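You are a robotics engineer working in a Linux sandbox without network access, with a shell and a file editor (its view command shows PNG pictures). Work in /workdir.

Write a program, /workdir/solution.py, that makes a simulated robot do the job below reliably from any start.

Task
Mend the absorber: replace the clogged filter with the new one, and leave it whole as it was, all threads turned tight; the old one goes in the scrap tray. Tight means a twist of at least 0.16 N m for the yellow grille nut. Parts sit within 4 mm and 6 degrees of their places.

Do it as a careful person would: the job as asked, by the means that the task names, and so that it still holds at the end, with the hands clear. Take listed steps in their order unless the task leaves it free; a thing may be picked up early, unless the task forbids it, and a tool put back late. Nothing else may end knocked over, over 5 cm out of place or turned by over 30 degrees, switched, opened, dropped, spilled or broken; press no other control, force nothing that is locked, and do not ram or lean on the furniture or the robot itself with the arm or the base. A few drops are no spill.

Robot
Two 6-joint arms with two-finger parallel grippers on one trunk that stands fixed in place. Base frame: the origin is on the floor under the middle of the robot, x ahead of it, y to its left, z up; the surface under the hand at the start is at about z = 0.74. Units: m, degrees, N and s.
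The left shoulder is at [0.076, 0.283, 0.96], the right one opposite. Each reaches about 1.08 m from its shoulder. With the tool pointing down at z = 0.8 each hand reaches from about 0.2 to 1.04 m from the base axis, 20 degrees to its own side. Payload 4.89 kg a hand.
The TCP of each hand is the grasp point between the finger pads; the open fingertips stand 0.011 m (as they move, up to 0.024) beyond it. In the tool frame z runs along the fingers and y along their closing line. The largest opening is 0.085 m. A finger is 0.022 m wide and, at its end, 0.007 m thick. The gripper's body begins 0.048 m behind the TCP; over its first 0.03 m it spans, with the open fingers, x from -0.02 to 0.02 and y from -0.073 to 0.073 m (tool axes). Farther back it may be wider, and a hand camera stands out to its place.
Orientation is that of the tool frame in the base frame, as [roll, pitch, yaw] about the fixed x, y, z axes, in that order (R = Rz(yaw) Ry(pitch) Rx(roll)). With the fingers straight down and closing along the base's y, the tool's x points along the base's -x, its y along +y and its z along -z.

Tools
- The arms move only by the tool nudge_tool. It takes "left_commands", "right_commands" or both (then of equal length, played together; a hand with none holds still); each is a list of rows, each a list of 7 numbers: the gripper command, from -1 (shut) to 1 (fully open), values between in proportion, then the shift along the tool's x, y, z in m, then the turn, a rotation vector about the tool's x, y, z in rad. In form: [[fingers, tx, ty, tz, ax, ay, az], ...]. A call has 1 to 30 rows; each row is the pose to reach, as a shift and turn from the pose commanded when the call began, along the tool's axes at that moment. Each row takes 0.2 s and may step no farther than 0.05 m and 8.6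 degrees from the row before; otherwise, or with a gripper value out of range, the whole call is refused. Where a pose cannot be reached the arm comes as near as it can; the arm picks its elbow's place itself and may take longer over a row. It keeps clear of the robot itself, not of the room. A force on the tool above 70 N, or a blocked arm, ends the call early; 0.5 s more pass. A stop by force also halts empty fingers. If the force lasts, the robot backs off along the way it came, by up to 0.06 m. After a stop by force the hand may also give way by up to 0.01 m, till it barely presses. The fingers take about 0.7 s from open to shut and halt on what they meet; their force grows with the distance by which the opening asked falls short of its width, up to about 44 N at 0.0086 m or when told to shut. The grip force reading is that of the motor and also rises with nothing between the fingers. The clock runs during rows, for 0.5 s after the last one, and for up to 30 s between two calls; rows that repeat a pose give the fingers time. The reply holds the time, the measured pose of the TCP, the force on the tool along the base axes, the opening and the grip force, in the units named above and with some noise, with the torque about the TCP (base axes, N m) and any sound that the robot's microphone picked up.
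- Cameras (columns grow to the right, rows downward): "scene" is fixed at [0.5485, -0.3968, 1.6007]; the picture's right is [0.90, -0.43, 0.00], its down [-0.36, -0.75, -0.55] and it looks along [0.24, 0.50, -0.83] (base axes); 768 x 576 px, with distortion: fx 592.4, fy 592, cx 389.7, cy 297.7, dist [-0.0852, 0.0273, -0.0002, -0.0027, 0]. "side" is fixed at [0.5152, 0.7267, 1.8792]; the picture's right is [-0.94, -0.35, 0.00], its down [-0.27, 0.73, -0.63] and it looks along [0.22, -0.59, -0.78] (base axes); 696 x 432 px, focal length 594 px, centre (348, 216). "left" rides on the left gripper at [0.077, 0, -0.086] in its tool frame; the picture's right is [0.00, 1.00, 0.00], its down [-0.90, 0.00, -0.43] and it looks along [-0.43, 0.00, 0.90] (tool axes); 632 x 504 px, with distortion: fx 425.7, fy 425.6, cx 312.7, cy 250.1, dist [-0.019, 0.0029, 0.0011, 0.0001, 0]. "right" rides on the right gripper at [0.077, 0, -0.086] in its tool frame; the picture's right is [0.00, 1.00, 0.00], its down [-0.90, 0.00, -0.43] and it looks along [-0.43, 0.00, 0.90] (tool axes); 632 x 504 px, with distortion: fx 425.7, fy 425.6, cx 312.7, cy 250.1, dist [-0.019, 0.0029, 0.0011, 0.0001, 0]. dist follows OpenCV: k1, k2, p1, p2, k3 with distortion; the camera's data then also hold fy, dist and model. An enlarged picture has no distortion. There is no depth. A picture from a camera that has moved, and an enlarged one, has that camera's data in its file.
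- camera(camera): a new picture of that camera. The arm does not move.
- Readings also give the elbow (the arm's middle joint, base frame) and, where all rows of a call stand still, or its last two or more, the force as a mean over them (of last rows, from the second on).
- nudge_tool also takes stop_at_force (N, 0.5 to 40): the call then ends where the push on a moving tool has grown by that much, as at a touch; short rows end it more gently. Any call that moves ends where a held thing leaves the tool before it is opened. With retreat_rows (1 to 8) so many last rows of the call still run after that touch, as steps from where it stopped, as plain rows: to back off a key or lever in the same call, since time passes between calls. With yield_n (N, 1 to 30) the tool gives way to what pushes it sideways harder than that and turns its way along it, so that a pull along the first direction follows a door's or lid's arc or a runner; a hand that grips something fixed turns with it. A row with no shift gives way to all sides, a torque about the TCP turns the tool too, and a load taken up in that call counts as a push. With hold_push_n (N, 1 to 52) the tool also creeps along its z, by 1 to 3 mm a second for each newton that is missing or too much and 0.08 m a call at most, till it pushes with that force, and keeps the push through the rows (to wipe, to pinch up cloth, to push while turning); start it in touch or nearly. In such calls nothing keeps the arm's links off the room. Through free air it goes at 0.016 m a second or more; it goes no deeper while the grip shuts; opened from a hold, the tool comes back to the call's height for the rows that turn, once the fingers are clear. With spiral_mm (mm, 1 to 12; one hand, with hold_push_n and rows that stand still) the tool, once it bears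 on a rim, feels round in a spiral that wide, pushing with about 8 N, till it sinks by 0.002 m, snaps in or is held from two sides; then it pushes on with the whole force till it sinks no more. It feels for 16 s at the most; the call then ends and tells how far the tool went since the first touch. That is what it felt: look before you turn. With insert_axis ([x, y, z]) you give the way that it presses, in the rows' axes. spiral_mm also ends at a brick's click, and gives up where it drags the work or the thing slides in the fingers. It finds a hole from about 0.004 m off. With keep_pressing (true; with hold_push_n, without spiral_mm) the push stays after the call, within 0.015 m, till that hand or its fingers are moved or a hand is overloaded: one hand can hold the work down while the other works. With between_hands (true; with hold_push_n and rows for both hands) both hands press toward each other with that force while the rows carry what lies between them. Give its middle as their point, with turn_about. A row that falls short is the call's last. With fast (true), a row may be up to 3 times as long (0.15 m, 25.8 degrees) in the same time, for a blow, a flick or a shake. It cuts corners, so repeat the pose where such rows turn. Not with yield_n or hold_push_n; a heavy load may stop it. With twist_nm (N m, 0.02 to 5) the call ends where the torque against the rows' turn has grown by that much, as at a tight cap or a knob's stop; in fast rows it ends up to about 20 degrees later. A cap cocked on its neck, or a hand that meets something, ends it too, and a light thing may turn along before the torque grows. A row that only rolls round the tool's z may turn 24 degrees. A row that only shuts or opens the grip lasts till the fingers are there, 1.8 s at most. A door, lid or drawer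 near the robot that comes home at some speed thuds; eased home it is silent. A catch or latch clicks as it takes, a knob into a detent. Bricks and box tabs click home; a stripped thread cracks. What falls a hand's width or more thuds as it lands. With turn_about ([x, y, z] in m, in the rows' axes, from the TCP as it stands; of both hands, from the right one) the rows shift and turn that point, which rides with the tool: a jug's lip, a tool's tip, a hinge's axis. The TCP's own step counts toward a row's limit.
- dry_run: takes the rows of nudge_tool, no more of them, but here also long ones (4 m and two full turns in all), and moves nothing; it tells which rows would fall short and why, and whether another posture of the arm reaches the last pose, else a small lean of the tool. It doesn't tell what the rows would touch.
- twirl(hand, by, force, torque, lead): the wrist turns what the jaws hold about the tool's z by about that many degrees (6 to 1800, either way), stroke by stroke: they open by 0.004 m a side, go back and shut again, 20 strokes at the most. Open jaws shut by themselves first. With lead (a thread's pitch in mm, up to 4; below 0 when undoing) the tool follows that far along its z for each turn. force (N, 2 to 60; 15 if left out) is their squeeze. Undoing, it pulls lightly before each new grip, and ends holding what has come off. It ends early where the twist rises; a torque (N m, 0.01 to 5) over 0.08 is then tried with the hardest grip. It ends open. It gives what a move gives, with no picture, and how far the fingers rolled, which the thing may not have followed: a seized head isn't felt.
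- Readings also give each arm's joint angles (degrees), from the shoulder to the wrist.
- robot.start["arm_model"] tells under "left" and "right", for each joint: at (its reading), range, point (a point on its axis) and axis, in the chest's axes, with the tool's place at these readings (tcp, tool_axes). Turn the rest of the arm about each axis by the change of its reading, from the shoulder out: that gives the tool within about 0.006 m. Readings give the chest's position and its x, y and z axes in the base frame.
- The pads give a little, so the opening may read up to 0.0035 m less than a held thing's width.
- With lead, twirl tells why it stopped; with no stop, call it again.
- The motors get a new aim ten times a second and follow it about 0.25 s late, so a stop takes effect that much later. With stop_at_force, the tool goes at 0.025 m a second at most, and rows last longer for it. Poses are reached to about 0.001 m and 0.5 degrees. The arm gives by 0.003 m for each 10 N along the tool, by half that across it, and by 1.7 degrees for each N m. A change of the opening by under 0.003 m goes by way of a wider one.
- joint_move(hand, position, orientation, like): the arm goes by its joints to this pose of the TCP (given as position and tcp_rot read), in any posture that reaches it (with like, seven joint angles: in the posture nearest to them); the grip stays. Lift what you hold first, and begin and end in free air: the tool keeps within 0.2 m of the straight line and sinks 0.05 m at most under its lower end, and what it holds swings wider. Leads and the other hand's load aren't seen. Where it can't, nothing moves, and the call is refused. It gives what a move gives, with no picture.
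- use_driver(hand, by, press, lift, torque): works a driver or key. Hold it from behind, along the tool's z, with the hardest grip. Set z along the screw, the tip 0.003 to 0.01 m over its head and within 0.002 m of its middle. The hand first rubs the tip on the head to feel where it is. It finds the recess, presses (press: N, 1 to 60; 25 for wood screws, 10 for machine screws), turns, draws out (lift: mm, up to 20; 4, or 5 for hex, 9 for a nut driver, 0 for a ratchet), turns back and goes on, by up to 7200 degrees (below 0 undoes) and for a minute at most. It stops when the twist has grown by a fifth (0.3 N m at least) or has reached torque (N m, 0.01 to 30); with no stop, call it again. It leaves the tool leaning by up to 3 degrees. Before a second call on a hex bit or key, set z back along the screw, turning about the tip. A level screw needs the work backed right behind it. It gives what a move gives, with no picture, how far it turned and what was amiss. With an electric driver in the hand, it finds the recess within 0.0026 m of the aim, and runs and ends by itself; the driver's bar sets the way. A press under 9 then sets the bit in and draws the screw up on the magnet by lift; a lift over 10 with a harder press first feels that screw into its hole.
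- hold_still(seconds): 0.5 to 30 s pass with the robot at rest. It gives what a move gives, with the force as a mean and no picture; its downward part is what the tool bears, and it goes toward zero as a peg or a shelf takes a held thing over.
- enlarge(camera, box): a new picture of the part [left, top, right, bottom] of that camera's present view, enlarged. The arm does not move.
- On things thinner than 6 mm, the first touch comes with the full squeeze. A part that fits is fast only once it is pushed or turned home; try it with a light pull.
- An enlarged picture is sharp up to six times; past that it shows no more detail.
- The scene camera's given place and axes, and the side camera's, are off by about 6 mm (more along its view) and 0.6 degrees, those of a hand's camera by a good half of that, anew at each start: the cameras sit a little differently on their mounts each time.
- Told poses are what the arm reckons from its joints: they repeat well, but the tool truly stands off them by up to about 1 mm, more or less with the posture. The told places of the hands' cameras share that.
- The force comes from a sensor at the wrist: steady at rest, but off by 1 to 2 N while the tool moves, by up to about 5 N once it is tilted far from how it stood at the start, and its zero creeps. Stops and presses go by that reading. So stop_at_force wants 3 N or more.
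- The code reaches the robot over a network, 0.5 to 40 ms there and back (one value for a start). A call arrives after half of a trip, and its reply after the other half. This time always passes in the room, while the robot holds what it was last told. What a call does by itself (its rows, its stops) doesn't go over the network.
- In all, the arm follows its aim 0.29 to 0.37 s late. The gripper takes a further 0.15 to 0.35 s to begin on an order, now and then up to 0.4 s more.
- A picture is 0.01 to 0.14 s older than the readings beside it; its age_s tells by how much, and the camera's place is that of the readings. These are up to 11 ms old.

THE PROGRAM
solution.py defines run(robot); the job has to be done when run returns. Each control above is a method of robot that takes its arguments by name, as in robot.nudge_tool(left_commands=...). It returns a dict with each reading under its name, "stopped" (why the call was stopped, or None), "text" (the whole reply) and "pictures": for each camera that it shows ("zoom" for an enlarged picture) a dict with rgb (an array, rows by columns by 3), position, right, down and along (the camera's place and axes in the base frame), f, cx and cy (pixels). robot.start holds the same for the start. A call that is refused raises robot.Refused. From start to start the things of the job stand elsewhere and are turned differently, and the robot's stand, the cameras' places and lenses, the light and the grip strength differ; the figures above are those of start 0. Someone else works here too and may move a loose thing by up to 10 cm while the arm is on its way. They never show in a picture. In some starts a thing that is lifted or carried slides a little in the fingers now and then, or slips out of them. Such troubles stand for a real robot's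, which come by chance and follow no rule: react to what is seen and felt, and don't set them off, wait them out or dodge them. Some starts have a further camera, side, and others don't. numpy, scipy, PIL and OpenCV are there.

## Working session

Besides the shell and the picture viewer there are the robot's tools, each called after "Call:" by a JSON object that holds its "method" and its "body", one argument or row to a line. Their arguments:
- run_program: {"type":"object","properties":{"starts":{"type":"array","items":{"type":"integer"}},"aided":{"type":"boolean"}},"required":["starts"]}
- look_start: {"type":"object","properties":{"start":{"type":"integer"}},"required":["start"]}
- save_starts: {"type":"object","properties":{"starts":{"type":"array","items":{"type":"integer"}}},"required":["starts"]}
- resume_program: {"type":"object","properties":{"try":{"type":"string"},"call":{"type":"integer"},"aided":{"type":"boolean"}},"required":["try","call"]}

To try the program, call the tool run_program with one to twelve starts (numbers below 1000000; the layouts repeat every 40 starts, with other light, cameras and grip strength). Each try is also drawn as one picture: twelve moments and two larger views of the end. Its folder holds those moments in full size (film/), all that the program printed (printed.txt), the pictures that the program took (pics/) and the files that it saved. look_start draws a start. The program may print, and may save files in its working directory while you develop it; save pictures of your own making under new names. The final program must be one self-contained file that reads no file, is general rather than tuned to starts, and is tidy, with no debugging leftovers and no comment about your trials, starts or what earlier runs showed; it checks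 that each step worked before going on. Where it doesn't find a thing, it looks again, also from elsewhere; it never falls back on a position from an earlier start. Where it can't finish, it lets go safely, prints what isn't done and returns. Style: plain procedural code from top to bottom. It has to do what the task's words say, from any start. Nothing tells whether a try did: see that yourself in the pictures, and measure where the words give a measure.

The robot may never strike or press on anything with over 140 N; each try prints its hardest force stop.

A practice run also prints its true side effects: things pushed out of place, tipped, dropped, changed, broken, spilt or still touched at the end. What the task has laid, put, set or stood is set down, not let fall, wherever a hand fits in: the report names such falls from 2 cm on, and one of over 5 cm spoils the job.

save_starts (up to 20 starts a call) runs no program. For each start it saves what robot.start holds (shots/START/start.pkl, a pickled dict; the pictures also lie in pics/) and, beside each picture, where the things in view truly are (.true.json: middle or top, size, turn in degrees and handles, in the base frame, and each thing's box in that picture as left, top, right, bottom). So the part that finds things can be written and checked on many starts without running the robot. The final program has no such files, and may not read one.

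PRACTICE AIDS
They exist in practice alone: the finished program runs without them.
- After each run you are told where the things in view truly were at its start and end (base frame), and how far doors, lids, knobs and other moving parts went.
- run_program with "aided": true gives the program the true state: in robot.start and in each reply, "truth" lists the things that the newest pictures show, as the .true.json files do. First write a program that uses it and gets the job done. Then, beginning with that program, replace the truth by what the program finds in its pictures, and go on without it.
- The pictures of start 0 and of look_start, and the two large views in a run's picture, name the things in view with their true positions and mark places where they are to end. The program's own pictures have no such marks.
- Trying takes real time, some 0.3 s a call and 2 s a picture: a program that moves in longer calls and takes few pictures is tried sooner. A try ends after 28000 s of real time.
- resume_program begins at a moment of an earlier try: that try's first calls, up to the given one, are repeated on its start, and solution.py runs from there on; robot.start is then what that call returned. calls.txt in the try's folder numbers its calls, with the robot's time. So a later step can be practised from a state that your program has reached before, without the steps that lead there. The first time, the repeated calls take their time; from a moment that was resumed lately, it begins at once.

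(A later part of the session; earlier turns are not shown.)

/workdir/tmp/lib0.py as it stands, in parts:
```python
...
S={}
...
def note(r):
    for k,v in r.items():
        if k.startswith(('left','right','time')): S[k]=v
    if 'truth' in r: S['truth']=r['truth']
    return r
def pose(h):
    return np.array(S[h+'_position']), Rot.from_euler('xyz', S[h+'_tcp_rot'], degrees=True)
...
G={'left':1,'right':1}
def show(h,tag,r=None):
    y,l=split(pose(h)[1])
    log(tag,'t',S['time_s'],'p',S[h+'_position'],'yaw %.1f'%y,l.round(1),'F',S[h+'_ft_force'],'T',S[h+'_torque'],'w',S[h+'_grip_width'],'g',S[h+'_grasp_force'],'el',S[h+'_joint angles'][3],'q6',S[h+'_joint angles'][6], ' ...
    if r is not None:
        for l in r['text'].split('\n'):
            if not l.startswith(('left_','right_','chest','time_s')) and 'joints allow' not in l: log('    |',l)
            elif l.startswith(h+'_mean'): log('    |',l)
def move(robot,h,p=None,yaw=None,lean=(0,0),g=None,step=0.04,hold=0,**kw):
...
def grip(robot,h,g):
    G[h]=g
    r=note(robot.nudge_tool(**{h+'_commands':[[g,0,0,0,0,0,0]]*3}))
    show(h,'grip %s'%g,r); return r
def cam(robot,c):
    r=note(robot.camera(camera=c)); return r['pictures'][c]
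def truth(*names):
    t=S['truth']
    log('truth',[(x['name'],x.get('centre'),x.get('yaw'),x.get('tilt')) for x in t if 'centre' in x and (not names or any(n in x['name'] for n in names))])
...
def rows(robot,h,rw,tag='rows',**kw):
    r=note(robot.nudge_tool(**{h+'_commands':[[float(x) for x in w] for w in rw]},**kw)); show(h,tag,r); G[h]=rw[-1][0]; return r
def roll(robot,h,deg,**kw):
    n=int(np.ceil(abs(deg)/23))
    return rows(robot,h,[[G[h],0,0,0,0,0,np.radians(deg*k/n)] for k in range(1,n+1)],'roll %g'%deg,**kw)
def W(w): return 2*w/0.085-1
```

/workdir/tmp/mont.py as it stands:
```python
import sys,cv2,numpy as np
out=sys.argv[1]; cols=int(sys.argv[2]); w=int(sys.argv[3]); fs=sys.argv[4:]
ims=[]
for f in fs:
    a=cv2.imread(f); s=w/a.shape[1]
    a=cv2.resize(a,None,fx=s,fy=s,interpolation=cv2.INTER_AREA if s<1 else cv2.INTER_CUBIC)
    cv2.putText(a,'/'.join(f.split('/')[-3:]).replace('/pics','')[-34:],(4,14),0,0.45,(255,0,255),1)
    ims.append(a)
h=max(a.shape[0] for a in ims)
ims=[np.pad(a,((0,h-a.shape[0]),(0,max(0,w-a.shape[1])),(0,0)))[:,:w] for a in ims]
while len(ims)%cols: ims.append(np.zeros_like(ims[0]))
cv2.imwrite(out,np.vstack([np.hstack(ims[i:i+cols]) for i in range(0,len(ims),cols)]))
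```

```bash
cd /workdir; cut -c1-200 runs/007_start0/log.txt
```

```text
move->[0.74 0.28 0.8 ] t 220.0 p [0.7404, 0.2798, 0.8002] yaw -0.2 [ 0.2 -0.3] F [0.2, 0.1, 0.3] T [-0.02, 0.03, 0.01] w 0.0279 g 43.8 el 88.3 q6 0.4 
move->[0.74 0.28 0.77] t 222.5 p [0.7402, 0.2801, 0.7805] yaw 0.3 [-0.2 -0. ] F [-0.2, -0.1, 0.4] T [0.01, -0.04, 0.01] w 0.0279 g 43.7 el 88.8 q6 0.7 stopped: stopped in row 10 (left hand): the force
    | stopped in row 10 (left hand): the force on the tool changed by as much as was asked; the commanded pose now lies on the row's line, as far along as the tool got
truth [('yellow grille nut', [0.741, 0.279, 0.76], 90.0, 1), ('yellow grille nut', [0.82, 0.047, 0.839], -90.0, 0)]
grip 0 t 224.1 p [0.7402, 0.28, 0.7805] yaw 0.3 [-0.   0.4] F [0.2, 0.1, 0.3] T [-0.02, 0.03, 0.01] w 0.0428 g 0.0 el 88.3 q6 0.8 
    | left_mean force: [0.09, 0.01, 0.17]
truth [('yellow grille nut', [0.741, 0.279, 0.76], 90.0, 0), ('yellow grille nut', [0.82, 0.047, 0.839], -90.0, 0)]
move->[0.74 0.28 0.9 ] t 225.4 p [0.7387, 0.2803, 0.8995] yaw -0.2 [-0.2 -0.2] F [-0.2, -0.1, -0.9] T [0.02, -0.02, 0.0] w 0.0428 g 0.1 el 84.2 q6 0.2 
move->[0.82  0.047 0.9  ] t 229.5 p [0.821, 0.0469, 0.8995] yaw -130.1 [0.3 0.1] F [-0.1, 0.1, 0.2] T [-0.03, 0.0, 0.01] w 0.0428 g 0.1 el 43.1 q6 -113.0 
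move->[0.82  0.047 0.856] t 230.9 p [0.8198, 0.0477, 0.8568] yaw -130.0 [-0.4 -0. ] F [0.0, 0.2, 0.0] T [-0.04, 0.0, 0.01] w 0.0428 g 0.1 el 47.7 q6 -113.1 
    | left_mean force: [0.18, 0.0, 0.01]
grip -1 t 232.7 p [0.8199, 0.0474, 0.857] yaw -130.1 [-0.4 -0.2] F [1.8, -1.5, -0.4] T [-0.07, -0.04, -0.01] w 0.0275 g 44.0 el 47.7 q6 -113.2 
    | left_mean force: [0.55, -0.72, 0.26]
rows t 234.0 p [0.8199, 0.0474, 0.857] yaw -128.6 [-0.5 -0.3] F [0.6, 0.4, -0.2] T [-0.07, -0.07, -0.04] w 0.0275 g 44.1 el 47.8 q6 -111.7 
    | left_mean force: [0.0, -0.09, 0.44]
rows t 235.2 p [0.82, 0.0474, 0.857] yaw -127.1 [-0.5 -0.1] F [-1.3, 0.6, -0.1] T [-0.13, -0.18, -0.03] w 0.0275 g 44.1 el 47.7 q6 -110.2 
    | left_mean force: [-1.31, 0.91, -0.22]
rows t 236.4 p [0.8199, 0.0474, 0.857] yaw -125.7 [-0.5 -0.1] F [-1.2, 0.1, 0.2] T [0.03, -0.07, -0.02] w 0.0275 g 44.0 el 47.7 q6 -108.8 
    | left_mean force: [-0.47, 0.38, 0.1]
rows t 237.7 p [0.8199, 0.0474, 0.857] yaw -123.8 [-0.5 -0.2] F [0.2, -0.2, -0.3] T [0.04, 0.0, -0.04] w 0.0273 g 43.7 el 47.8 q6 -106.9 
    | left_mean force: [-0.55, 0.5, 0.08]
rows t 238.9 p [0.8199, 0.0474, 0.857] yaw -122.3 [-0.4 -0.2] F [1.1, -0.3, 0.2] T [0.02, 0.02, -0.01] w 0.0273 g 43.7 el 47.9 q6 -105.4 
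    | left_mean force: [0.02, 0.07, 0.22]
rows t 240.1 p [0.8199, 0.0473, 0.857] yaw -120.8 [-0.5 -0.2] F [0.1, 0.2, -0.1] T [-0.03, 0.02, -0.02] w 0.0273 g 43.9 el 47.8 q6 -103.9 
    | left_mean force: [0.13, 0.11, 0.17]
rows t 241.4 p [0.8199, 0.0473, 0.857] yaw -119.3 [-0.5 -0.2] F [-0.7, 0.3, 0.3] T [0.0, -0.08, -0.03] w 0.0273 g 44.0 el 47.8 q6 -102.4 
    | left_mean force: [-0.01, 0.2, 0.01]
rows t 242.6 p [0.8199, 0.0473, 0.857] yaw -117.9 [-0.5 -0.2] F [0.7, -0.2, -0.2] T [0.01, 0.01, -0.02] w 0.0273 g 43.8 el 47.8 q6 -101.0 
    | left_mean force: [0.1, 0.05, -0.01]
truth [('yellow grille nut', [0.741, 0.279, 0.76], 90.0, 0), ('yellow grille nut', [0.82, 0.047, 0.839], -77.0, 0)]
roll -280 t 245.9 p [0.8198, 0.0477, 0.8576] yaw 158.6 [-0.1 -0.1] F [-1.1, -2.0, 3.0] T [0.24, -0.02, -0.03] w 0.0273 g 43.5 el 47.3 q6 175.6 
    | left hand out of reach, approached as far as the arm can: row 13 (row 13: joint 6 at its end (1 is at the shoulder); short by 0.001 m and 4.0 degrees)
pull t 247.1 p [0.8198, 0.0478, 0.8576] yaw 158.6 [-0.2 -0. ] F [0.1, -3.3, 0.1] T [0.26, -0.02, 0.0] w 0.0273 g 43.6 el 47.3 q6 175.5 
    | left_mean force: [-0.69, -2.65, 0.56]
truth [('yellow grille nut', [0.741, 0.279, 0.76], 90.0, 0), ('yellow grille nut', [0.82, 0.047, 0.84], -161.0, 0)]
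move->[0.8198 0.0478 0.8776] t 248.2 p [0.8199, 0.0477, 0.8576] yaw 158.6 [-0.1  0.1] F [-0.7, -1.1, -1.2] T [0.21, 0.04, -0.02] w 0.0273 g 43.7 el 47.1 q6 175.6 stopped: stopped in row 3 (left hand):
    | stopped in row 3 (left hand): the force on the tool changed by as much as was asked; the commanded pose now lies on the row's line, as far along as the tool got
truth [('yellow grille nut', [0.741, 0.279, 0.76], 90.0, 0), ('yellow grille nut', [0.82, 0.047, 0.84], -160.0, 0)]
```

```bash
cd /workdir; tail -9 runs/007_start0/calls.txt; sed -i "s/('stopped: %s'%r\['stopped'\])/('STOP')/" tmp/lib0.py; sed -i "s/log('    |',l)$/log('    |',l[:150])/" tmp/lib0.py; cat tmp/lib0.py - > solution.py <<'E'
def run(robot):
    note(robot.start)
    A=np.array([0.82,0.12,0])
    h='left'; G[h]=-1
    for i in range(9):
        roll(robot,h,S[h+'_joint angles'][6]-150)
        rows(robot,h,[[-1,0,0,-0.002,0,0,0]]*3,'pull')
        cam(robot,h); truth('nut')
        if S[h+'_mean force'][2]>-1.5: break
        rows(robot,h,[[-1,0,0,0.0012,0,0,0]],'relax')
        grip(robot,h,W(0.04))
        roll(robot,h,300)
        grip(robot,h,-1)
    p,R=pose(h)
    r=move(robot,h,p+[0,0,0.02],step=0.005,stop_at_force=6); cam(robot,h); truth('nut')
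E
```

```text
46 240.1 s nudge_tool
47 241.4 s nudge_tool
48 242.6 s nudge_tool
49 242.6 s camera
50 245.9 s nudge_tool
51 247.1 s nudge_tool
52 247.1 s camera
53 248.2 s nudge_tool
54 248.2 s camera
```

Call:
{"method": "resume_program", "body": {
  "try": "runs/007_start0",
  "call": 49,
  "aided": true
}}

```text
start 0: the program ran to its end; ended at 323 s after 47 calls; force stops 0; side effects: absorber nut1 is still touched; picture: runs/008_start0/film.png
truly, at the start (base frame, m): new filter middle [0.905, -0.075, 0.761], turned -90.0 degrees; white dust filter middle [0.82, 0.12, 0.817], turned -90.0 degrees; blue grille middle [0.82, 0.12, 0.837], turned -90.0 degrees; yellow grille nut middle [0.82, 0.193, 0.839], turned -90.0 degrees; yellow grille nut middle [0.82, 0.047, 0.839], turned -90.0 degrees; scrap tray top [0.738, -0.15, 0.756], turned -90.0 degrees; scrap tray middle [0.738, -0.15, 0.763], turned -90.0 degrees
truly, at the end (base frame, m): new filter middle [0.905, -0.075, 0.761], turned -90.0 degrees; white dust filter middle [0.82, 0.119, 0.817], turned -90.0 degrees; blue grille middle [0.82, 0.12, 0.837], turned -90.0 degrees; yellow grille nut middle [0.741, 0.279, 0.76], turned 90.0 degrees; yellow grille nut middle [0.82, 0.046, 0.866], turned 176.0 degrees; scrap tray top [0.738, -0.15, 0.756], turned -90.0 degrees; absorber housing middle [0.82, 0.12, 0.795], turned -90.0 degrees; absorber work board middle [0.81, 0.12, 0.75], turned -90.0 degrees; scrap tray middle [0.738, -0.15, 0.763], turned -90.0 degrees; absorber leaflet middle [1.11, 0.058, 0.873], turned -97.0 degrees
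```

```bash
cd /workdir; grep -v '^grip\|^relax' runs/008_start0/log.txt | sed "s/\[('yellow grille nut', \[0.741, 0.279, 0.76\], 90.0, 0), //" | grep -v '^roll 300' | cut -c1-170; tail -1 runs/008_start0/calls.txt
```

```text
roll -251 t 245.4 p [0.8198, 0.0477, 0.8576] yaw 133.3 [-0.  0.] F [1.1, 2.8, 2.6] T [-0.02, 0.09, -0.02] w 0.0273 g 43.8 el 47.2 q6 150.3 
pull t 246.7 p [0.8198, 0.0477, 0.8576] yaw 133.0 [-0.  0.] F [-0.3, 0.6, -2.3] T [-0.02, -0.02, 0.03] w 0.0273 g 43.7 el 47.2 q6 150.1 
    | left_mean force: [0.38, 0.41, -2.09]
truth ('yellow grille nut', [0.82, 0.047, 0.84], 174.0, 0)]
    | left_mean force: [-0.14, -0.01, -0.34]
    | left_mean force: [-0.23, 0.98, 0.03]
roll -300.1 t 257.9 p [0.8199, 0.0476, 0.858] yaw 133.3 [-0.1 -0.1] F [0.3, 0.0, 1.8] T [0.08, 0.0, -0.02] w 0.0273 g 44.0 el 47.3 q6 150.3 
pull t 259.1 p [0.8199, 0.0476, 0.858] yaw 133.2 [-0.1 -0.1] F [-0.2, 0.3, -2.9] T [-0.03, -0.08, 0.03] w 0.0273 g 44.1 el 47.3 q6 150.2 
    | left_mean force: [0.22, 0.04, -2.45]
truth ('yellow grille nut', [0.82, 0.047, 0.841], 115.0, 0)]
    | left_mean force: [-0.22, 0.04, -0.42]
    | left_mean force: [-0.25, 0.43, 0.21]
roll -299.9 t 270.1 p [0.8202, 0.0474, 0.859] yaw 133.1 [-0.1  0. ] F [0.3, 0.1, 2.4] T [0.03, 0.06, -0.02] w 0.0273 g 43.8 el 47.2 q6 150.1 
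pull t 271.4 p [0.8202, 0.0474, 0.859] yaw 133.1 [-0.1  0. ] F [0.1, 0.1, -2.3] T [-0.04, -0.02, 0.02] w 0.0273 g 44.0 el 47.2 q6 150.1 
    | left_mean force: [0.33, 0.14, -1.91]
truth ('yellow grille nut', [0.82, 0.047, 0.841], 55.0, 0)]
    | left_mean force: [0.0, 0.07, -0.59]
    | left_mean force: [-0.36, 1.16, -0.11]
roll -300.1 t 282.4 p [0.8199, 0.0474, 0.8597] yaw 133.3 [-0.1  0.1] F [-0.3, 0.6, 2.5] T [0.04, 0.0, -0.02] w 0.0273 g 43.6 el 47.0 q6 150.3 
pull t 283.6 p [0.8199, 0.0474, 0.8597] yaw 133.1 [-0.  0.] F [-0.6, 0.0, -2.2] T [0.06, -0.11, 0.03] w 0.0273 g 43.6 el 47.1 q6 150.1 
    | left_mean force: [0.06, 0.19, -1.9]
truth ('yellow grille nut', [0.82, 0.047, 0.842], -5.0, 0)]
    | left_mean force: [-0.2, 0.24, -0.44]
    | left_mean force: [-0.06, 0.52, -0.07]
roll -299.8 t 295.0 p [0.8198, 0.0476, 0.8607] yaw 133.1 [0.1 0.1] F [0.9, 2.2, 2.7] T [0.02, -0.05, -0.02] w 0.0273 g 43.6 el 46.9 q6 150.1 
pull t 296.2 p [0.8198, 0.0476, 0.8607] yaw 132.9 [0.  0.1] F [0.3, 0.2, -2.6] T [0.02, -0.06, 0.03] w 0.0273 g 43.9 el 46.9 q6 149.9 
    | left_mean force: [0.59, 0.34, -1.83]
truth ('yellow grille nut', [0.82, 0.047, 0.843], -65.0, 0)]
    | left_mean force: [-0.07, 0.08, -0.4]
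    | left_mean force: [-0.64, 1.59, -0.03]
roll -300.2 t 307.5 p [0.82, 0.0473, 0.8615] yaw 133.3 [ 0. -0.] F [0.1, 0.3, 2.5] T [0.02, 0.01, -0.01] w 0.0273 g 43.2 el 46.9 q6 150.3 
pull t 308.7 p [0.82, 0.0473, 0.8616] yaw 133.3 [ 0. -0.] F [-0.9, 0.0, -1.8] T [0.01, -0.14, 0.01] w 0.0273 g 43.4 el 46.9 q6 150.3 
    | left_mean force: [0.17, 0.14, -2.02]
truth ('yellow grille nut', [0.82, 0.047, 0.844], -124.0, 0)]
    | left_mean force: [-0.25, 0.18, -0.55]
    | left_mean force: [-0.36, 1.44, 0.04]
roll -299.7 t 319.7 p [0.82, 0.0473, 0.8624] yaw 133.2 [-0.  0.] F [-0.1, 0.3, 2.2] T [-0.02, -0.05, -0.01] w 0.0273 g 43.8 el 46.8 q6 150.2 
pull t 321.0 p [0.82, 0.0474, 0.8634] yaw 133.0 [ 0. -0.] F [0.2, 0.3, -0.6] T [-0.04, 0.03, 0.0] w 0.0273 g 43.4 el 46.7 q6 150.0 
    | left_mean force: [0.04, 0.15, -0.41]
truth ('yellow grille nut', [0.82, 0.047, 0.846], 176.0, 0)]
move->[0.82   0.0474 0.8834] t 322.6 p [0.8202, 0.0471, 0.8835] yaw 132.9 [ 0. -0.] F [-0.2, 0.3, -0.7] T [-0.04, -0.02, 0.01] w 0.0273 g 43.7 el 45.2 q6 149.9 
truth ('yellow grille nut', [0.82, 0.046, 0.866], 176.0, 0)]
96 322.6 s camera
```

```bash
cd /workdir; cat tmp/lib0.py - > solution.py <<'E'
def run(robot):
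    note(robot.start)
    A=np.array([0.82,0.12,0])
    h='left'; G[h]=-1
    move(robot,h,A+[0,-0.073,0.90],0)
    move(robot,h,A+[-0.14,0.05,0.90],0)
    move(robot,h,A+[-0.14,0.05,0.79],0)
    move(robot,h,A+[-0.14,0.05,0.77],0,step=0.003,stop_at_force=4)
    grip(robot,h,0)
    move(robot,h,A+[-0.14,0.05,0.92],0); cam(robot,h)
    move(robot,h,A+[0,0,0.92],0); cam(robot,h)
    move(robot,h,A+[0,0,0.90],-90,g=W(0.03)); cam(robot,h)
    move(robot,h,A+[0,0,0.857],-90,hold=2); cam(robot,h)
    grip(robot,h,-1); cam(robot,h); truth('grille')
    move(robot,h,A+[0,0,0.88],-90,step=0.005,stop_at_force=8,hold=2); cam(robot,h); truth('grille')
    move(robot,h,A+[0,0,0.90],-90,hold=2); cam(robot,h)
    move(robot,h,A+[0.0,0.30,0.90],-90); cam(robot,h)
    move(robot,h,A+[0.0,0.30,0.80],-90)
    move(robot,h,A+[0.0,0.30,0.77],-90,step=0.003,stop_at_force=4); truth('grille')
    grip(robot,h,W(0.03))
    move(robot,h,A+[0.0,0.30,0.90],-90,g=1); cam(robot,h)
    move(robot,h,A+[0,0,0.92],0); cam(robot,h)
    move(robot,h,A+[0,0,0.92],-90); cam(robot,h)
    move(robot,h,A+[0,0,0.88],0,g=-1,hold=3); cam(robot,h)
    move(robot,h,A+[0,0,0.83],0,step=0.003,stop_at_force=3); cam(robot,h)
    move(robot,h,A+[0,0,0.86],0,g=W(0.03),hold=3); cam(robot,h)
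    move(robot,h,A+[0,0,0.82],0,step=0.003,stop_at_force=3); cam(robot,h)
    p,R=pose(h)
    move(robot,h,p+[0,0,0.0025],0)
    grip(robot,h,-1); cam(robot,h); truth('filter')
    move(robot,h,A+[0,0,0.88],0,step=0.005,stop_at_force=8,hold=2); cam(robot,h); truth('filter')
    move(robot,h,A+[0,0,0.90],0,hold=2); cam(robot,h)
    move(robot,h,A+[-0.05,0.15,0.90],0); cam(robot,h); cam(robot,'scene')
E
```

```text
(no output)
```

Call:
{"method": "resume_program", "body": {
  "try": "runs/008_start0",
  "call": 96,
  "aided": true
}}

```text
start 0: the program ran to its end; ended at 380 s after 48 calls; force stops 0; side effects: absorber dust is still touched; picture: runs/009_start0/film.png
truly, at the start (base frame, m): new filter middle [0.905, -0.075, 0.761], turned -90.0 degrees; white dust filter middle [0.82, 0.12, 0.817], turned -90.0 degrees; blue grille middle [0.82, 0.12, 0.837], turned -90.0 degrees; yellow grille nut middle [0.82, 0.193, 0.839], turned -90.0 degrees; yellow grille nut middle [0.82, 0.047, 0.839], turned -90.0 degrees; scrap tray top [0.738, -0.15, 0.756], turned -90.0 degrees; scrap tray middle [0.738, -0.15, 0.763], turned -90.0 degrees
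truly, at the end (base frame, m): new filter middle [0.905, -0.075, 0.761], turned -90.0 degrees; white dust filter middle [0.769, 0.269, 0.877], turned -90.0 degrees; blue grille middle [0.82, 0.419, 0.762], turned -90.0 degrees; yellow grille nut middle [0.741, 0.279, 0.76], turned 90.0 degrees; yellow grille nut middle [0.68, 0.17, 0.76], turned 42.0 degrees; clogged filter middle [0.82, 0.119, 0.799], turned -90.0 degrees; scrap tray top [0.738, -0.15, 0.756], turned -90.0 degrees; absorber housing middle [0.82, 0.12, 0.795], turned -90.0 degrees; absorber work board middle [0.81, 0.12, 0.75], turned -90.0 degrees; scrap tray middle [0.738, -0.15, 0.763], turned -90.0 degrees; clothes brush middle [1.105, 0.43, 0.757], turned -170.0 degrees; absorber leaflet middle [1.11, 0.058, 0.873], turned -97.0 degrees
```

```bash
cd /workdir; grep -v '^    | stopped' runs/009_start0/log.txt | cut -c1-200 | grep -B1 -A1 'STOP\|truth\|^grip' | grep -v '^--'; ls runs/009_start0/pics/*.png | xargs -n1 basename | tr '\n' ' '; tail -1 runs/009_start0/calls.txt; L=($(ls runs/009_start0/pics/*_left.png)); python3 tmp/mont.py tmp/m.jpg 3 632 ${L[1]} ${L[3]} ${L[4]} ${L[5]} ${L[6]} ${L[8]};  python3 tmp/mont.py tmp/m2.jpg 3 632 ${L[9]} ${L[10]} ${L[14]} ${L[15]} ${L[17]} ${L[18]}
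```

```text
move->[0.68 0.17 0.79] t 329.7 p [0.6797, 0.1704, 0.7897] yaw -0.2 [ 0.3 -0.1] F [-0.5, 0.2, 0.2] T [-0.02, -0.07, 0.03] w 0.0273 g 43.7 el 93.7 q6 10.3 
move->[0.68 0.17 0.77] t 331.6 p [0.68, 0.1702, 0.7779] yaw -0.2 [ 0.2 -0. ] F [-0.2, 0.0, 0.4] T [-0.02, 0.01, 0.02] w 0.0273 g 44.1 el 93.9 q6 10.3 STOP
grip 0 t 333.2 p [0.68, 0.1702, 0.7779] yaw -0.1 [ 0.2 -0. ] F [-0.3, 0.4, 0.5] T [-0.06, -0.05, 0.02] w 0.0428 g 0.1 el 93.9 q6 10.3 
    | left_mean force: [-0.15, 0.24, 0.35]
    | left_mean force: [0.22, 0.36, -0.16]
grip -1 t 342.5 p [0.8201, 0.1201, 0.8571] yaw -90.0 [-0.4  0.2] F [-0.2, 0.7, 0.3] T [-0.12, 0.0, -0.02] w 0.0128 g 44.0 el 56.5 q6 -78.0 
    | left_mean force: [-0.22, 0.22, 0.27]
truth [('blue grille', [0.82, 0.12, 0.837], -90.0, 0), ('yellow grille nut', [0.741, 0.279, 0.76], 90.0, 0), ('yellow grille nut', [0.68, 0.17, 0.76], 42.0, 0)]
move->[0.82 0.12 0.88] t 344.5 p [0.8196, 0.12, 0.8799] yaw -90.0 [0.1 0. ] F [0.3, 0.3, -1.6] T [-0.05, 0.04, 0.01] w 0.0128 g 44.1 el 55.3 q6 -77.9 
    | left_mean force: [-0.06, 0.37, -1.42]
truth [('blue grille', [0.819, 0.12, 0.86], -90.0, 0), ('yellow grille nut', [0.741, 0.279, 0.76], 90.0, 0), ('yellow grille nut', [0.68, 0.17, 0.76], 42.0, 0)]
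move->[0.82 0.12 0.9 ] t 345.8 p [0.8199, 0.12, 0.9001] yaw -90.0 [-0.  -0.3] F [0.0, 0.0, -1.3] T [0.0, -0.01, 0.01] w 0.0128 g 44.1 el 54.1 q6 -77.9 
move->[0.82 0.42 0.8 ] t 349.3 p [0.8198, 0.4195, 0.8] yaw -90.0 [0.1 0.1] F [-0.2, 0.3, -0.9] T [-0.04, -0.02, 0.01] w 0.0128 g 43.9 el 73.8 q6 -100.1 
move->[0.82 0.42 0.77] t 351.6 p [0.8201, 0.4198, 0.7823] yaw -90.0 [-0.3 -0.2] F [0.1, 0.3, 1.4] T [-0.2, 0.14, 0.01] w 0.0128 g 44.3 el 74.6 q6 -100.3 STOP
truth [('blue grille', [0.82, 0.419, 0.762], -90.0, 0), ('yellow grille nut', [0.741, 0.279, 0.76], 90.0, 0), ('yellow grille nut', [0.68, 0.17, 0.76], 42.0, 0)]
grip -0.2941176470588236 t 353.4 p [0.8201, 0.4198, 0.7824] yaw -90.0 [-0.3 -0.2] F [-0.2, 0.0, 0.2] T [-0.01, -0.03, 0.02] w 0.03 g 0.1 el 74.5 q6 -100.2 
    | left_mean force: [-0.04, 0.27, 0.18]
    | left_mean force: [-0.34, 0.17, 0.18]
move->[0.82 0.12 0.83] t 368.1 p [0.8198, 0.1199, 0.8492] yaw 0.0 [-0.  -0.1] F [0.0, 0.3, 1.1] T [-0.05, 0.0, 0.02] w 0.0 g 33.7 el 57.2 q6 12.1 STOP
move->[0.82 0.12 0.86] t 369.6 p [0.8198, 0.1197, 0.8602] yaw 0.0 [-0.  -0.1] F [0.0, 0.3, -0.4] T [-0.04, 0.0, 0.0] w 0.03 g 0.1 el 56.6 q6 12.1 
    | left_mean force: [-0.08, 0.2, -0.29]
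move->[0.82 0.12 0.82] t 372.2 p [0.8206, 0.12, 0.8367] yaw 0.0 [-0.  -0.1] F [-0.8, -0.3, 0.9] T [0.03, 0.0, 0.03] w 0.03 g 0.1 el 57.6 q6 12.1 STOP
move->[0.8206 0.12   0.8392] t 373.1 p [0.8205, 0.1199, 0.8388] yaw 0.0 [-0.  -0.1] F [0.0, 0.2, -0.3] T [-0.03, 0.0, 0.0] w 0.03 g 0.0 el 57.6 q6 12.1 
grip -1 t 374.7 p [0.8205, 0.1199, 0.839] yaw -0.0 [0.2 0.4] F [-0.3, 0.3, -0.6] T [-0.04, -0.05, 0.0] w 0.012 g 43.6 el 56.9 q6 12.1 
    | left_mean force: [-0.22, 0.35, -0.19]
truth [('new filter', [0.905, -0.075, 0.761], -90.0, 0), ('white dust filter', [0.82, 0.119, 0.817], -90.0, 0)]
move->[0.82 0.12 0.88] t 377.6 p [0.8202, 0.1204, 0.8798] yaw -0.0 [ 0.  -0.1] F [-0.4, 0.4, -1.2] T [-0.06, -0.07, 0.01] w 0.012 g 43.6 el 55.3 q6 12.0 
    | left_mean force: [-0.17, 0.31, -0.98]
truth [('new filter', [0.905, -0.075, 0.761], -90.0, 0), ('white dust filter', [0.819, 0.12, 0.858], -90.0, 0), ('clogged filter', [0.82, 0.119, 0.799], -90.0, 0)]
move->[0.82 0.12 0.9 ] t 378.8 p [0.8191, 0.12, 0.9008] yaw -0.0 [ 0.  -0.1] F [0.2, 0.1, -0.9] T [-0.01, 0.03, 0.0] w 0.012 g 44.1 el 54.0 q6 12.1 
115_left.png 123_left.png 125_left.png 127_left.png 129_left.png 131_left.png 134_left.png 136_left.png 138_left.png 143_left.png 145_left.png 147_left.png 150_left.png 152_left.png 154_left.png 156_left.png 159_left.png 161_left.png 163_left.png 165_left.png 166_scene.png 144 380.5 s camera
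```

View /workdir/tmp/m.jpg

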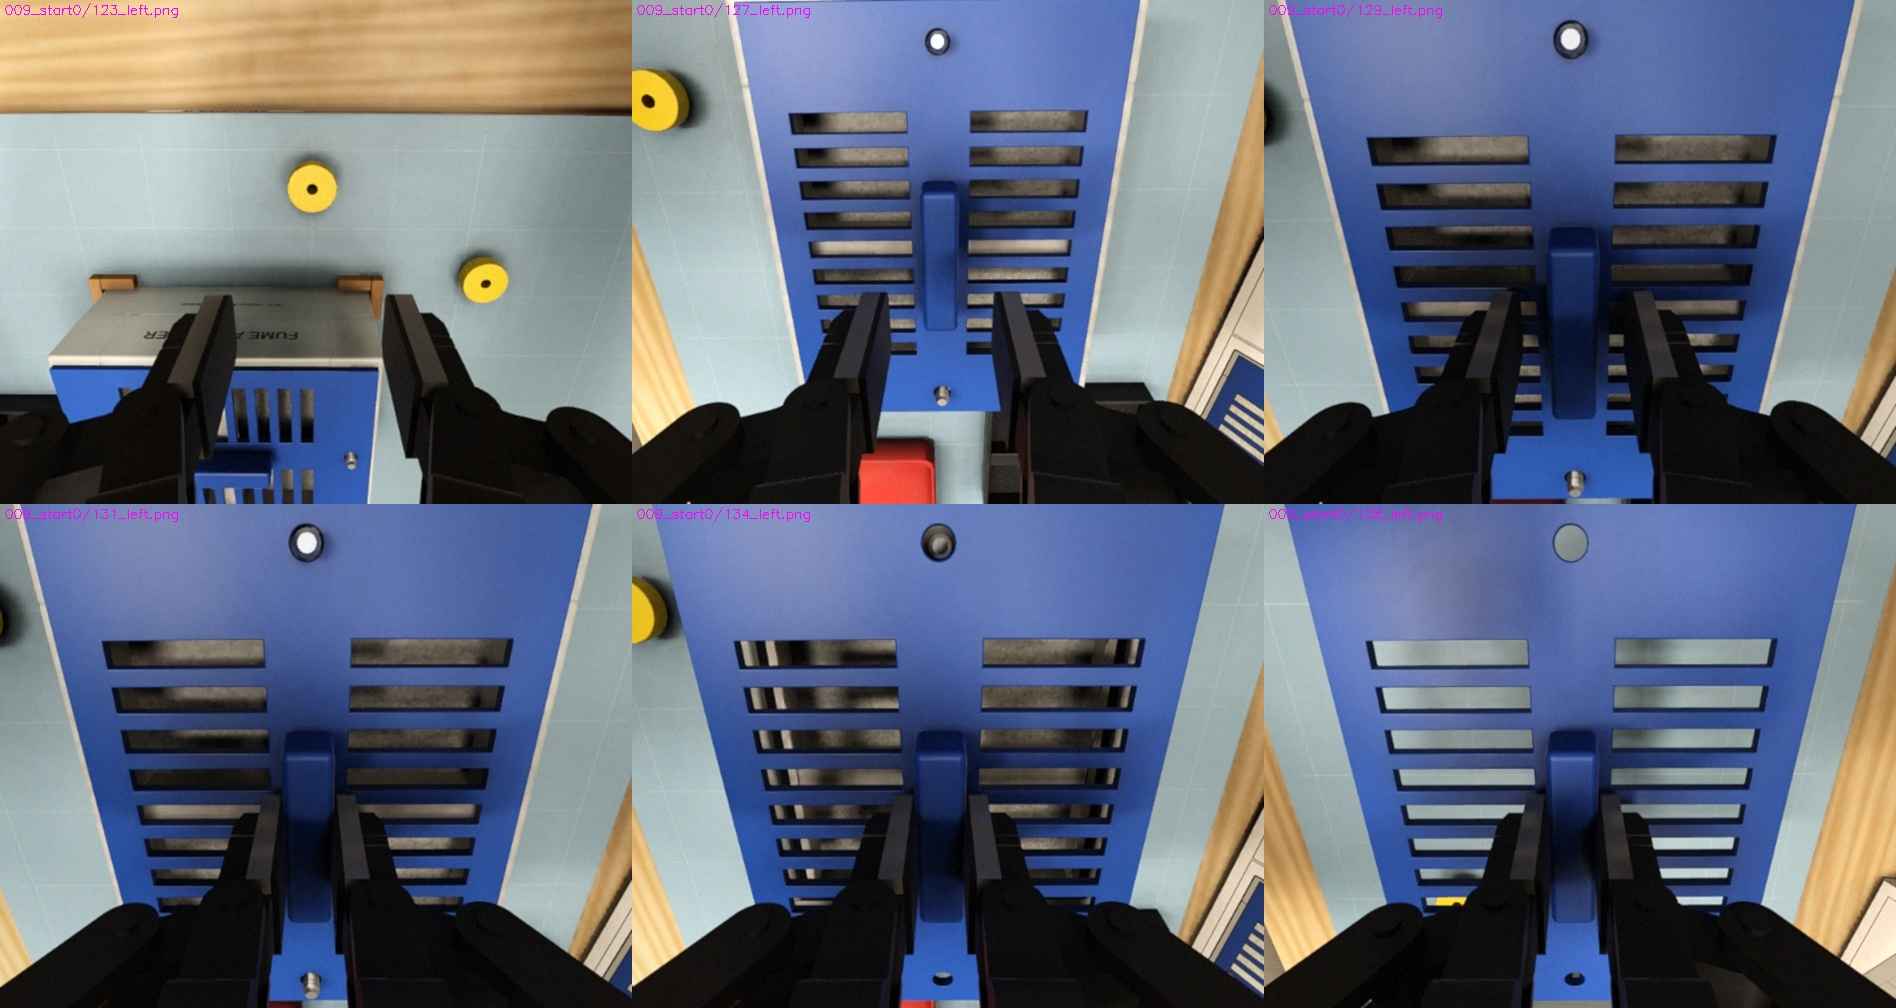

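View /workdir/tmp/m2.jpg

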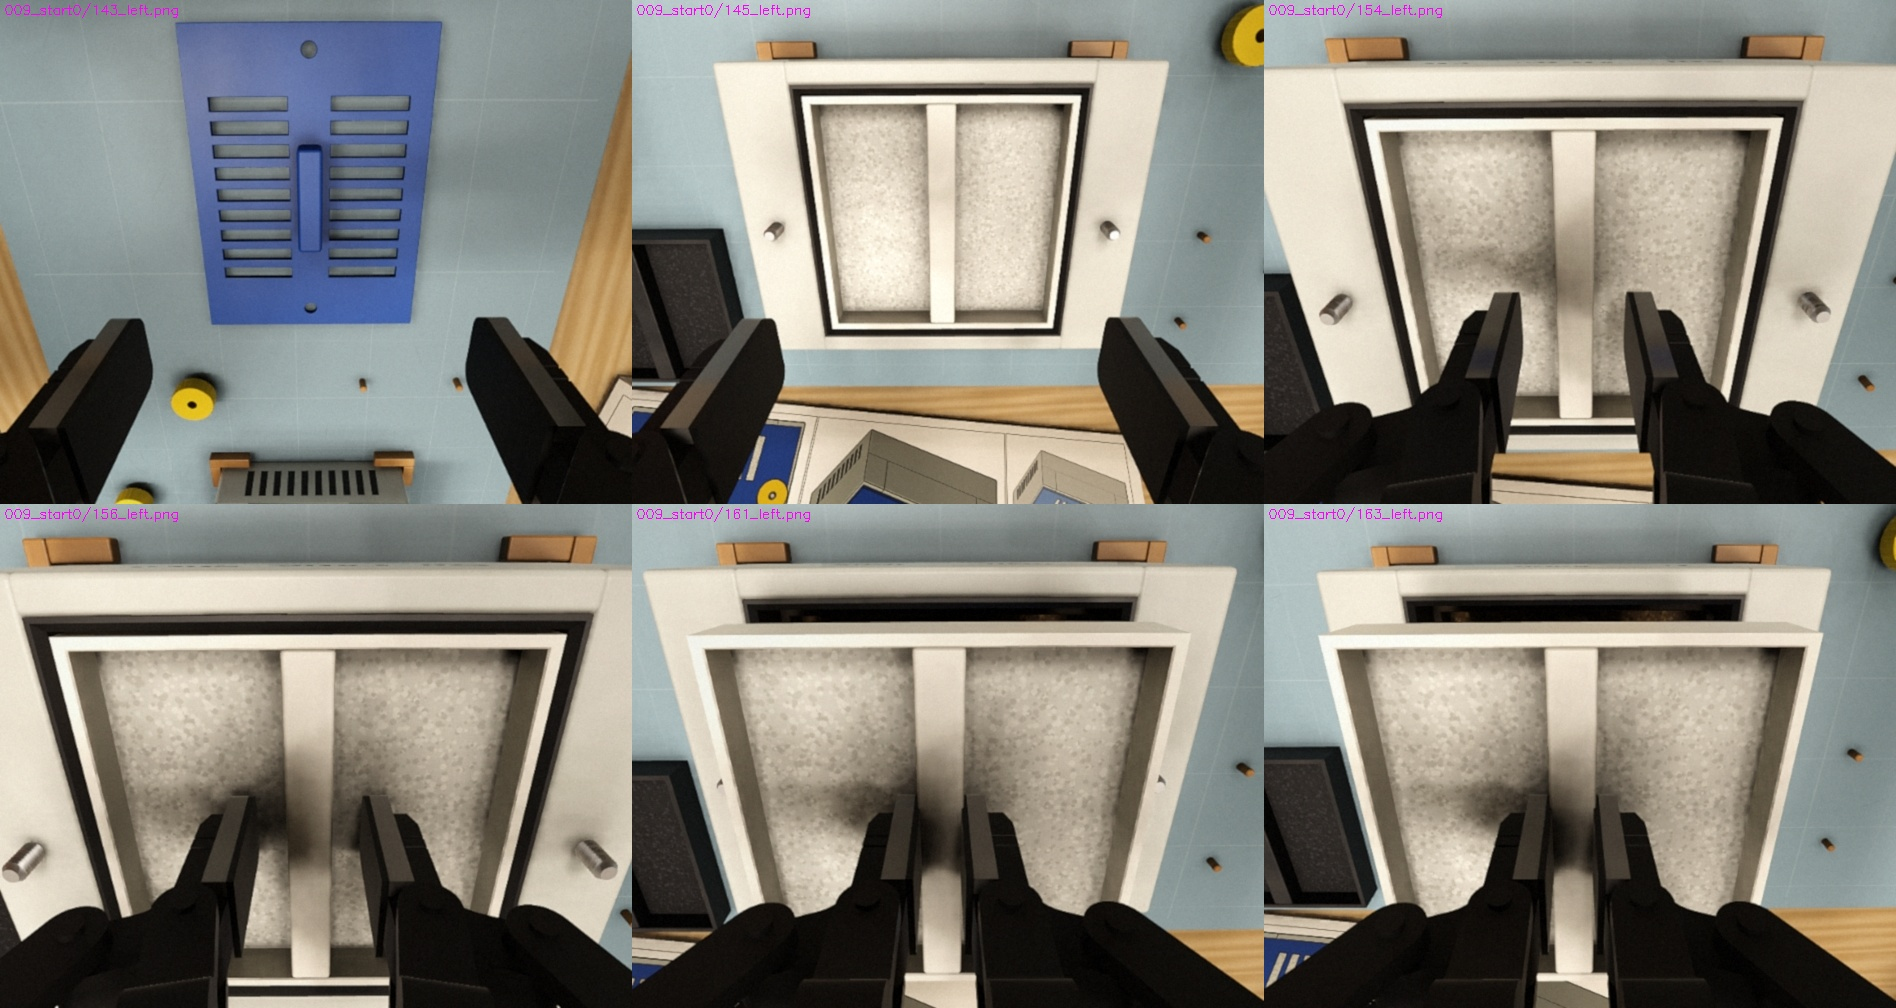

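```bash
cd /workdir; cat tmp/lib0.py - > solution.py <<'E'
def run(robot):
    note(robot.start)
    A=np.array([0.82,0.12,0])
    h='left'; G[h]=-1
    move(robot,h,A+[-0.125,0.30,0.90],0)
    move(robot,h,A+[-0.125,0.30,0.795],0)
    move(robot,h,A+[-0.125,0.30,0.77],0,step=0.003,stop_at_force=4); truth('filter')
    grip(robot,h,W(0.03))
    move(robot,h,A+[-0.125,0.30,0.87],0,g=1); cam(robot,h)
    move(robot,h,A+[-0.125,0.30,0.92],0)
    move(robot,h,A+[0,0,0.92],0); cam(robot,h)
    move(robot,h,A+[0,0,0.92],-90); cam(robot,h)
    move(robot,h,A+[0,0,0.87],0,g=W(0.03))
    move(robot,h,A+[0,0,0.84],0)
    move(robot,h,A+[0,0,0.80],0,step=0.003,stop_at_force=3); cam(robot,h)
    p,R=pose(h)
    move(robot,h,p+[0,0,0.0025],0)
    grip(robot,h,-1); cam(robot,h); truth('filter')
    move(robot,h,A+[0,0,0.88],0,step=0.005,stop_at_force=8,hold=2); cam(robot,h); truth('filter')
    move(robot,h,A+[-0.082,-0.27,0.88],0); cam(robot,h)
    move(robot,h,A+[-0.082,-0.27,0.80],0); cam(robot,h)
    move(robot,h,A+[-0.082,-0.27,0.77],0,step=0.003,stop_at_force=4); truth('filter')
    grip(robot,h,W(0.03))
    move(robot,h,A+[-0.082,-0.27,0.88],0,g=1); cam(robot,h)
    move(robot,h,A+[0,0,0.92],0); cam(robot,h)
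    move(robot,h,A+[0,0,0.92],-90); cam(robot,h)
    move(robot,h,A+[-0.25,0.2,1.0],0)
    h='right'
    B=A+[0.085,-0.195,0]
    move(robot,h,B+[-0.02,0,0.88],0); cam(robot,h)
    move(robot,h,B+[0,0,0.81],0,g=W(0.03)); cam(robot,h)
    move(robot,h,B+[0,0,0.783],0,step=0.005,stop_at_force=3)
    grip(robot,h,-1); cam(robot,h); truth('filter')
    move(robot,h,B+[0,0,0.81],0,step=0.005,stop_at_force=8,hold=2); cam(robot,h); truth('filter')
    move(robot,h,B+[-0.05,0,0.88],0)
    move(robot,h,A+[-0.145,-0.12,0.88],0); cam(robot,h)
    move(robot,h,A+[-0.145,-0.12,0.795],0)
    move(robot,h,A+[-0.145,-0.12,0.77],0,step=0.003,stop_at_force=4); truth('filter')
    grip(robot,h,W(0.03))
    move(robot,h,A+[-0.145,-0.12,0.88],0,g=1); cam(robot,h); truth('filter')
    move(robot,h,[0.55,-0.3,1.0],0); cam(robot,'scene'); cam(robot,'side')
E
```

```text
(no output)
```

Call:
{"method": "resume_program", "body": {
  "try": "runs/009_start0",
  "call": 144,
  "aided": true
}}

```text
start 0: the program ran to its end; ended at 448 s after 53 calls; force stops 0; side effects: none; picture: runs/010_start0/film.png
truly, at the start (base frame, m): new filter middle [0.905, -0.075, 0.761], turned -90.0 degrees; white dust filter middle [0.82, 0.12, 0.817], turned -90.0 degrees; blue grille middle [0.82, 0.12, 0.837], turned -90.0 degrees; yellow grille nut middle [0.82, 0.193, 0.839], turned -90.0 degrees; yellow grille nut middle [0.82, 0.047, 0.839], turned -90.0 degrees; scrap tray top [0.738, -0.15, 0.756], turned -90.0 degrees; scrap tray middle [0.738, -0.15, 0.763], turned -90.0 degrees
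truly, at the end (base frame, m): new filter middle [0.675, 0.0, 0.761], turned -90.0 degrees; white dust filter middle [0.695, 0.42, 0.761], turned -90.0 degrees; blue grille middle [0.82, 0.419, 0.762], turned -90.0 degrees; yellow grille nut middle [0.741, 0.279, 0.76], turned 90.0 degrees; yellow grille nut middle [0.68, 0.17, 0.76], turned 42.0 degrees; clogged filter middle [0.738, -0.151, 0.765], turned -90.0 degrees; scrap tray top [0.738, -0.15, 0.756], turned -90.0 degrees; scrap tray middle [0.738, -0.15, 0.763], turned -90.0 degrees; absorber housing middle [0.82, 0.12, 0.795], turned -90.0 degrees; absorber work board middle [0.81, 0.12, 0.75], turned -90.0 degrees
```

```bash
cd /workdir; grep -v '^    | stopped' runs/010_start0/log.txt | cut -c1-200 | grep 'STOP\|truth\|^grip\|reach'; ls runs/010_start0/pics/*.png | xargs -n1 basename | tr '\n' ' '; tail -1 runs/010_start0/calls.txt; L=($(ls runs/010_start0/pics/*.png)); python3 tmp/mont.py tmp/m.jpg 4 500 ${L[0]} ${L[1]} ${L[4]} ${L[5]} ${L[6]} ${L[8]} ${L[9]} ${L[11]} ${L[13]} ${L[15]} ${L[16]} ${L[17]}
```

```text
move->[0.695 0.42  0.77 ] t 385.2 p [0.6951, 0.4204, 0.7837] yaw -0.0 [ 0. -0.] F [-0.2, 0.2, 0.1] T [0.01, 0.02, 0.01] w 0.012 g 43.8 el 100.2 q6 -12.2 STOP
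truth [('new filter', [0.905, -0.075, 0.761], -90.0, 0), ('white dust filter', [0.695, 0.42, 0.761], -90.0, 0), ('clogged filter', [0.82, 0.119, 0.799], -90.0, 0)]
grip -0.2941176470588236 t 386.8 p [0.695, 0.4203, 0.7837] yaw -0.0 [ 0.  -0.1] F [0.0, 0.5, 0.0] T [-0.07, -0.01, 0.01] w 0.03 g 0.1 el 100.2 q6 -12.2 
move->[0.82 0.12 0.8 ] t 401.6 p [0.82, 0.1196, 0.8189] yaw -0.1 [0.  0.1] F [-0.3, 0.4, 1.3] T [-0.05, -0.03, 0.03] w 0.0304 g 0.1 el 58.3 q6 12.0 STOP
grip -1 t 404.3 p [0.8201, 0.1198, 0.8216] yaw -0.1 [ 0.1 -0. ] F [-0.7, 0.0, 0.7] T [0.09, -0.02, 0.04] w 0.012 g 43.6 el 58.2 q6 12.1 
truth [('new filter', [0.905, -0.075, 0.761], -90.0, 0), ('white dust filter', [0.695, 0.42, 0.761], -90.0, 0), ('clogged filter', [0.82, 0.119, 0.799], -90.0, 0)]
truth [('new filter', [0.905, -0.075, 0.761], -90.0, 0), ('white dust filter', [0.695, 0.42, 0.761], -90.0, 0), ('clogged filter', [0.82, 0.119, 0.857], -90.0, 0)]
move->[ 0.738 -0.15   0.77 ] t 413.4 p [0.7388, -0.1501, 0.7876] yaw -0.0 [ 0.2 -0. ] F [0.0, 0.0, -0.3] T [-0.07, -0.06, 0.01] w 0.012 g 43.6 el 34.7 q6 31.3 STOP
truth [('new filter', [0.905, -0.075, 0.761], -90.0, 0), ('white dust filter', [0.695, 0.42, 0.761], -90.0, 0), ('clogged filter', [0.738, -0.151, 0.765], -90.0, 0)]
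grip -0.2941176470588236 t 415.2 p [0.7388, -0.1501, 0.7875] yaw -0.0 [ 0.2 -0. ] F [0.0, 0.2, 0.1] T [-0.02, 0.01, 0.01] w 0.03 g 0.0 el 34.7 q6 31.3 
grip -1 t 433.5 p [0.9053, -0.0752, 0.7825] yaw -0.1 [ 0.3 -0. ] F [0.6, 0.4, 0.6] T [-0.04, 0.12, 0.01] w 0.012 g 43.6 el 19.5 q6 13.8 
truth [('new filter', [0.905, -0.075, 0.761], -90.0, 0), ('white dust filter', [0.695, 0.42, 0.761], -90.0, 0), ('clogged filter', [0.738, -0.151, 0.765], -90.0, 0)]
truth [('new filter', [0.905, -0.075, 0.788], -90.0, 0), ('white dust filter', [0.695, 0.42, 0.761], -90.0, 0), ('clogged filter', [0.738, -0.151, 0.765], -90.0, 0)]
move->[0.675 0.    0.77 ] t 441.8 p [0.6751, 0.0004, 0.7826] yaw 0.0 [-0.1  0.1] F [0.4, 0.1, 0.2] T [-0.01, 0.01, 0.0] w 0.012 g 44.1 el 77.6 q6 24.0 STOP
truth [('new filter', [0.675, 0.0, 0.761], -90.0, 0), ('white dust filter', [0.695, 0.42, 0.761], -90.0, 0), ('clogged filter', [0.738, -0.151, 0.765], -90.0, 0)]
grip -0.2941176470588236 t 443.4 p [0.6751, 0.0004, 0.7826] yaw 0.0 [-0.1  0.1] F [0.2, 0.4, 0.1] T [-0.04, 0.02, 0.02] w 0.03 g 0.1 el 77.6 q6 24.0 
truth [('new filter', [0.675, 0.0, 0.761], -90.0, 0), ('white dust filter', [0.695, 0.42, 0.761], -90.0, 0), ('clogged filter', [0.738, -0.151, 0.765], -90.0, 0)]
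168_scene.png 174_left.png 177_left.png 179_left.png 184_left.png 187_left.png 189_left.png 191_left.png 193_left.png 197_left.png 199_left.png 201_left.png 205_right.png 207_right.png 210_right.png 212_right.png 215_right.png 220_right.png 222_scene.png 223_side.png 197 447.8 s camera
```

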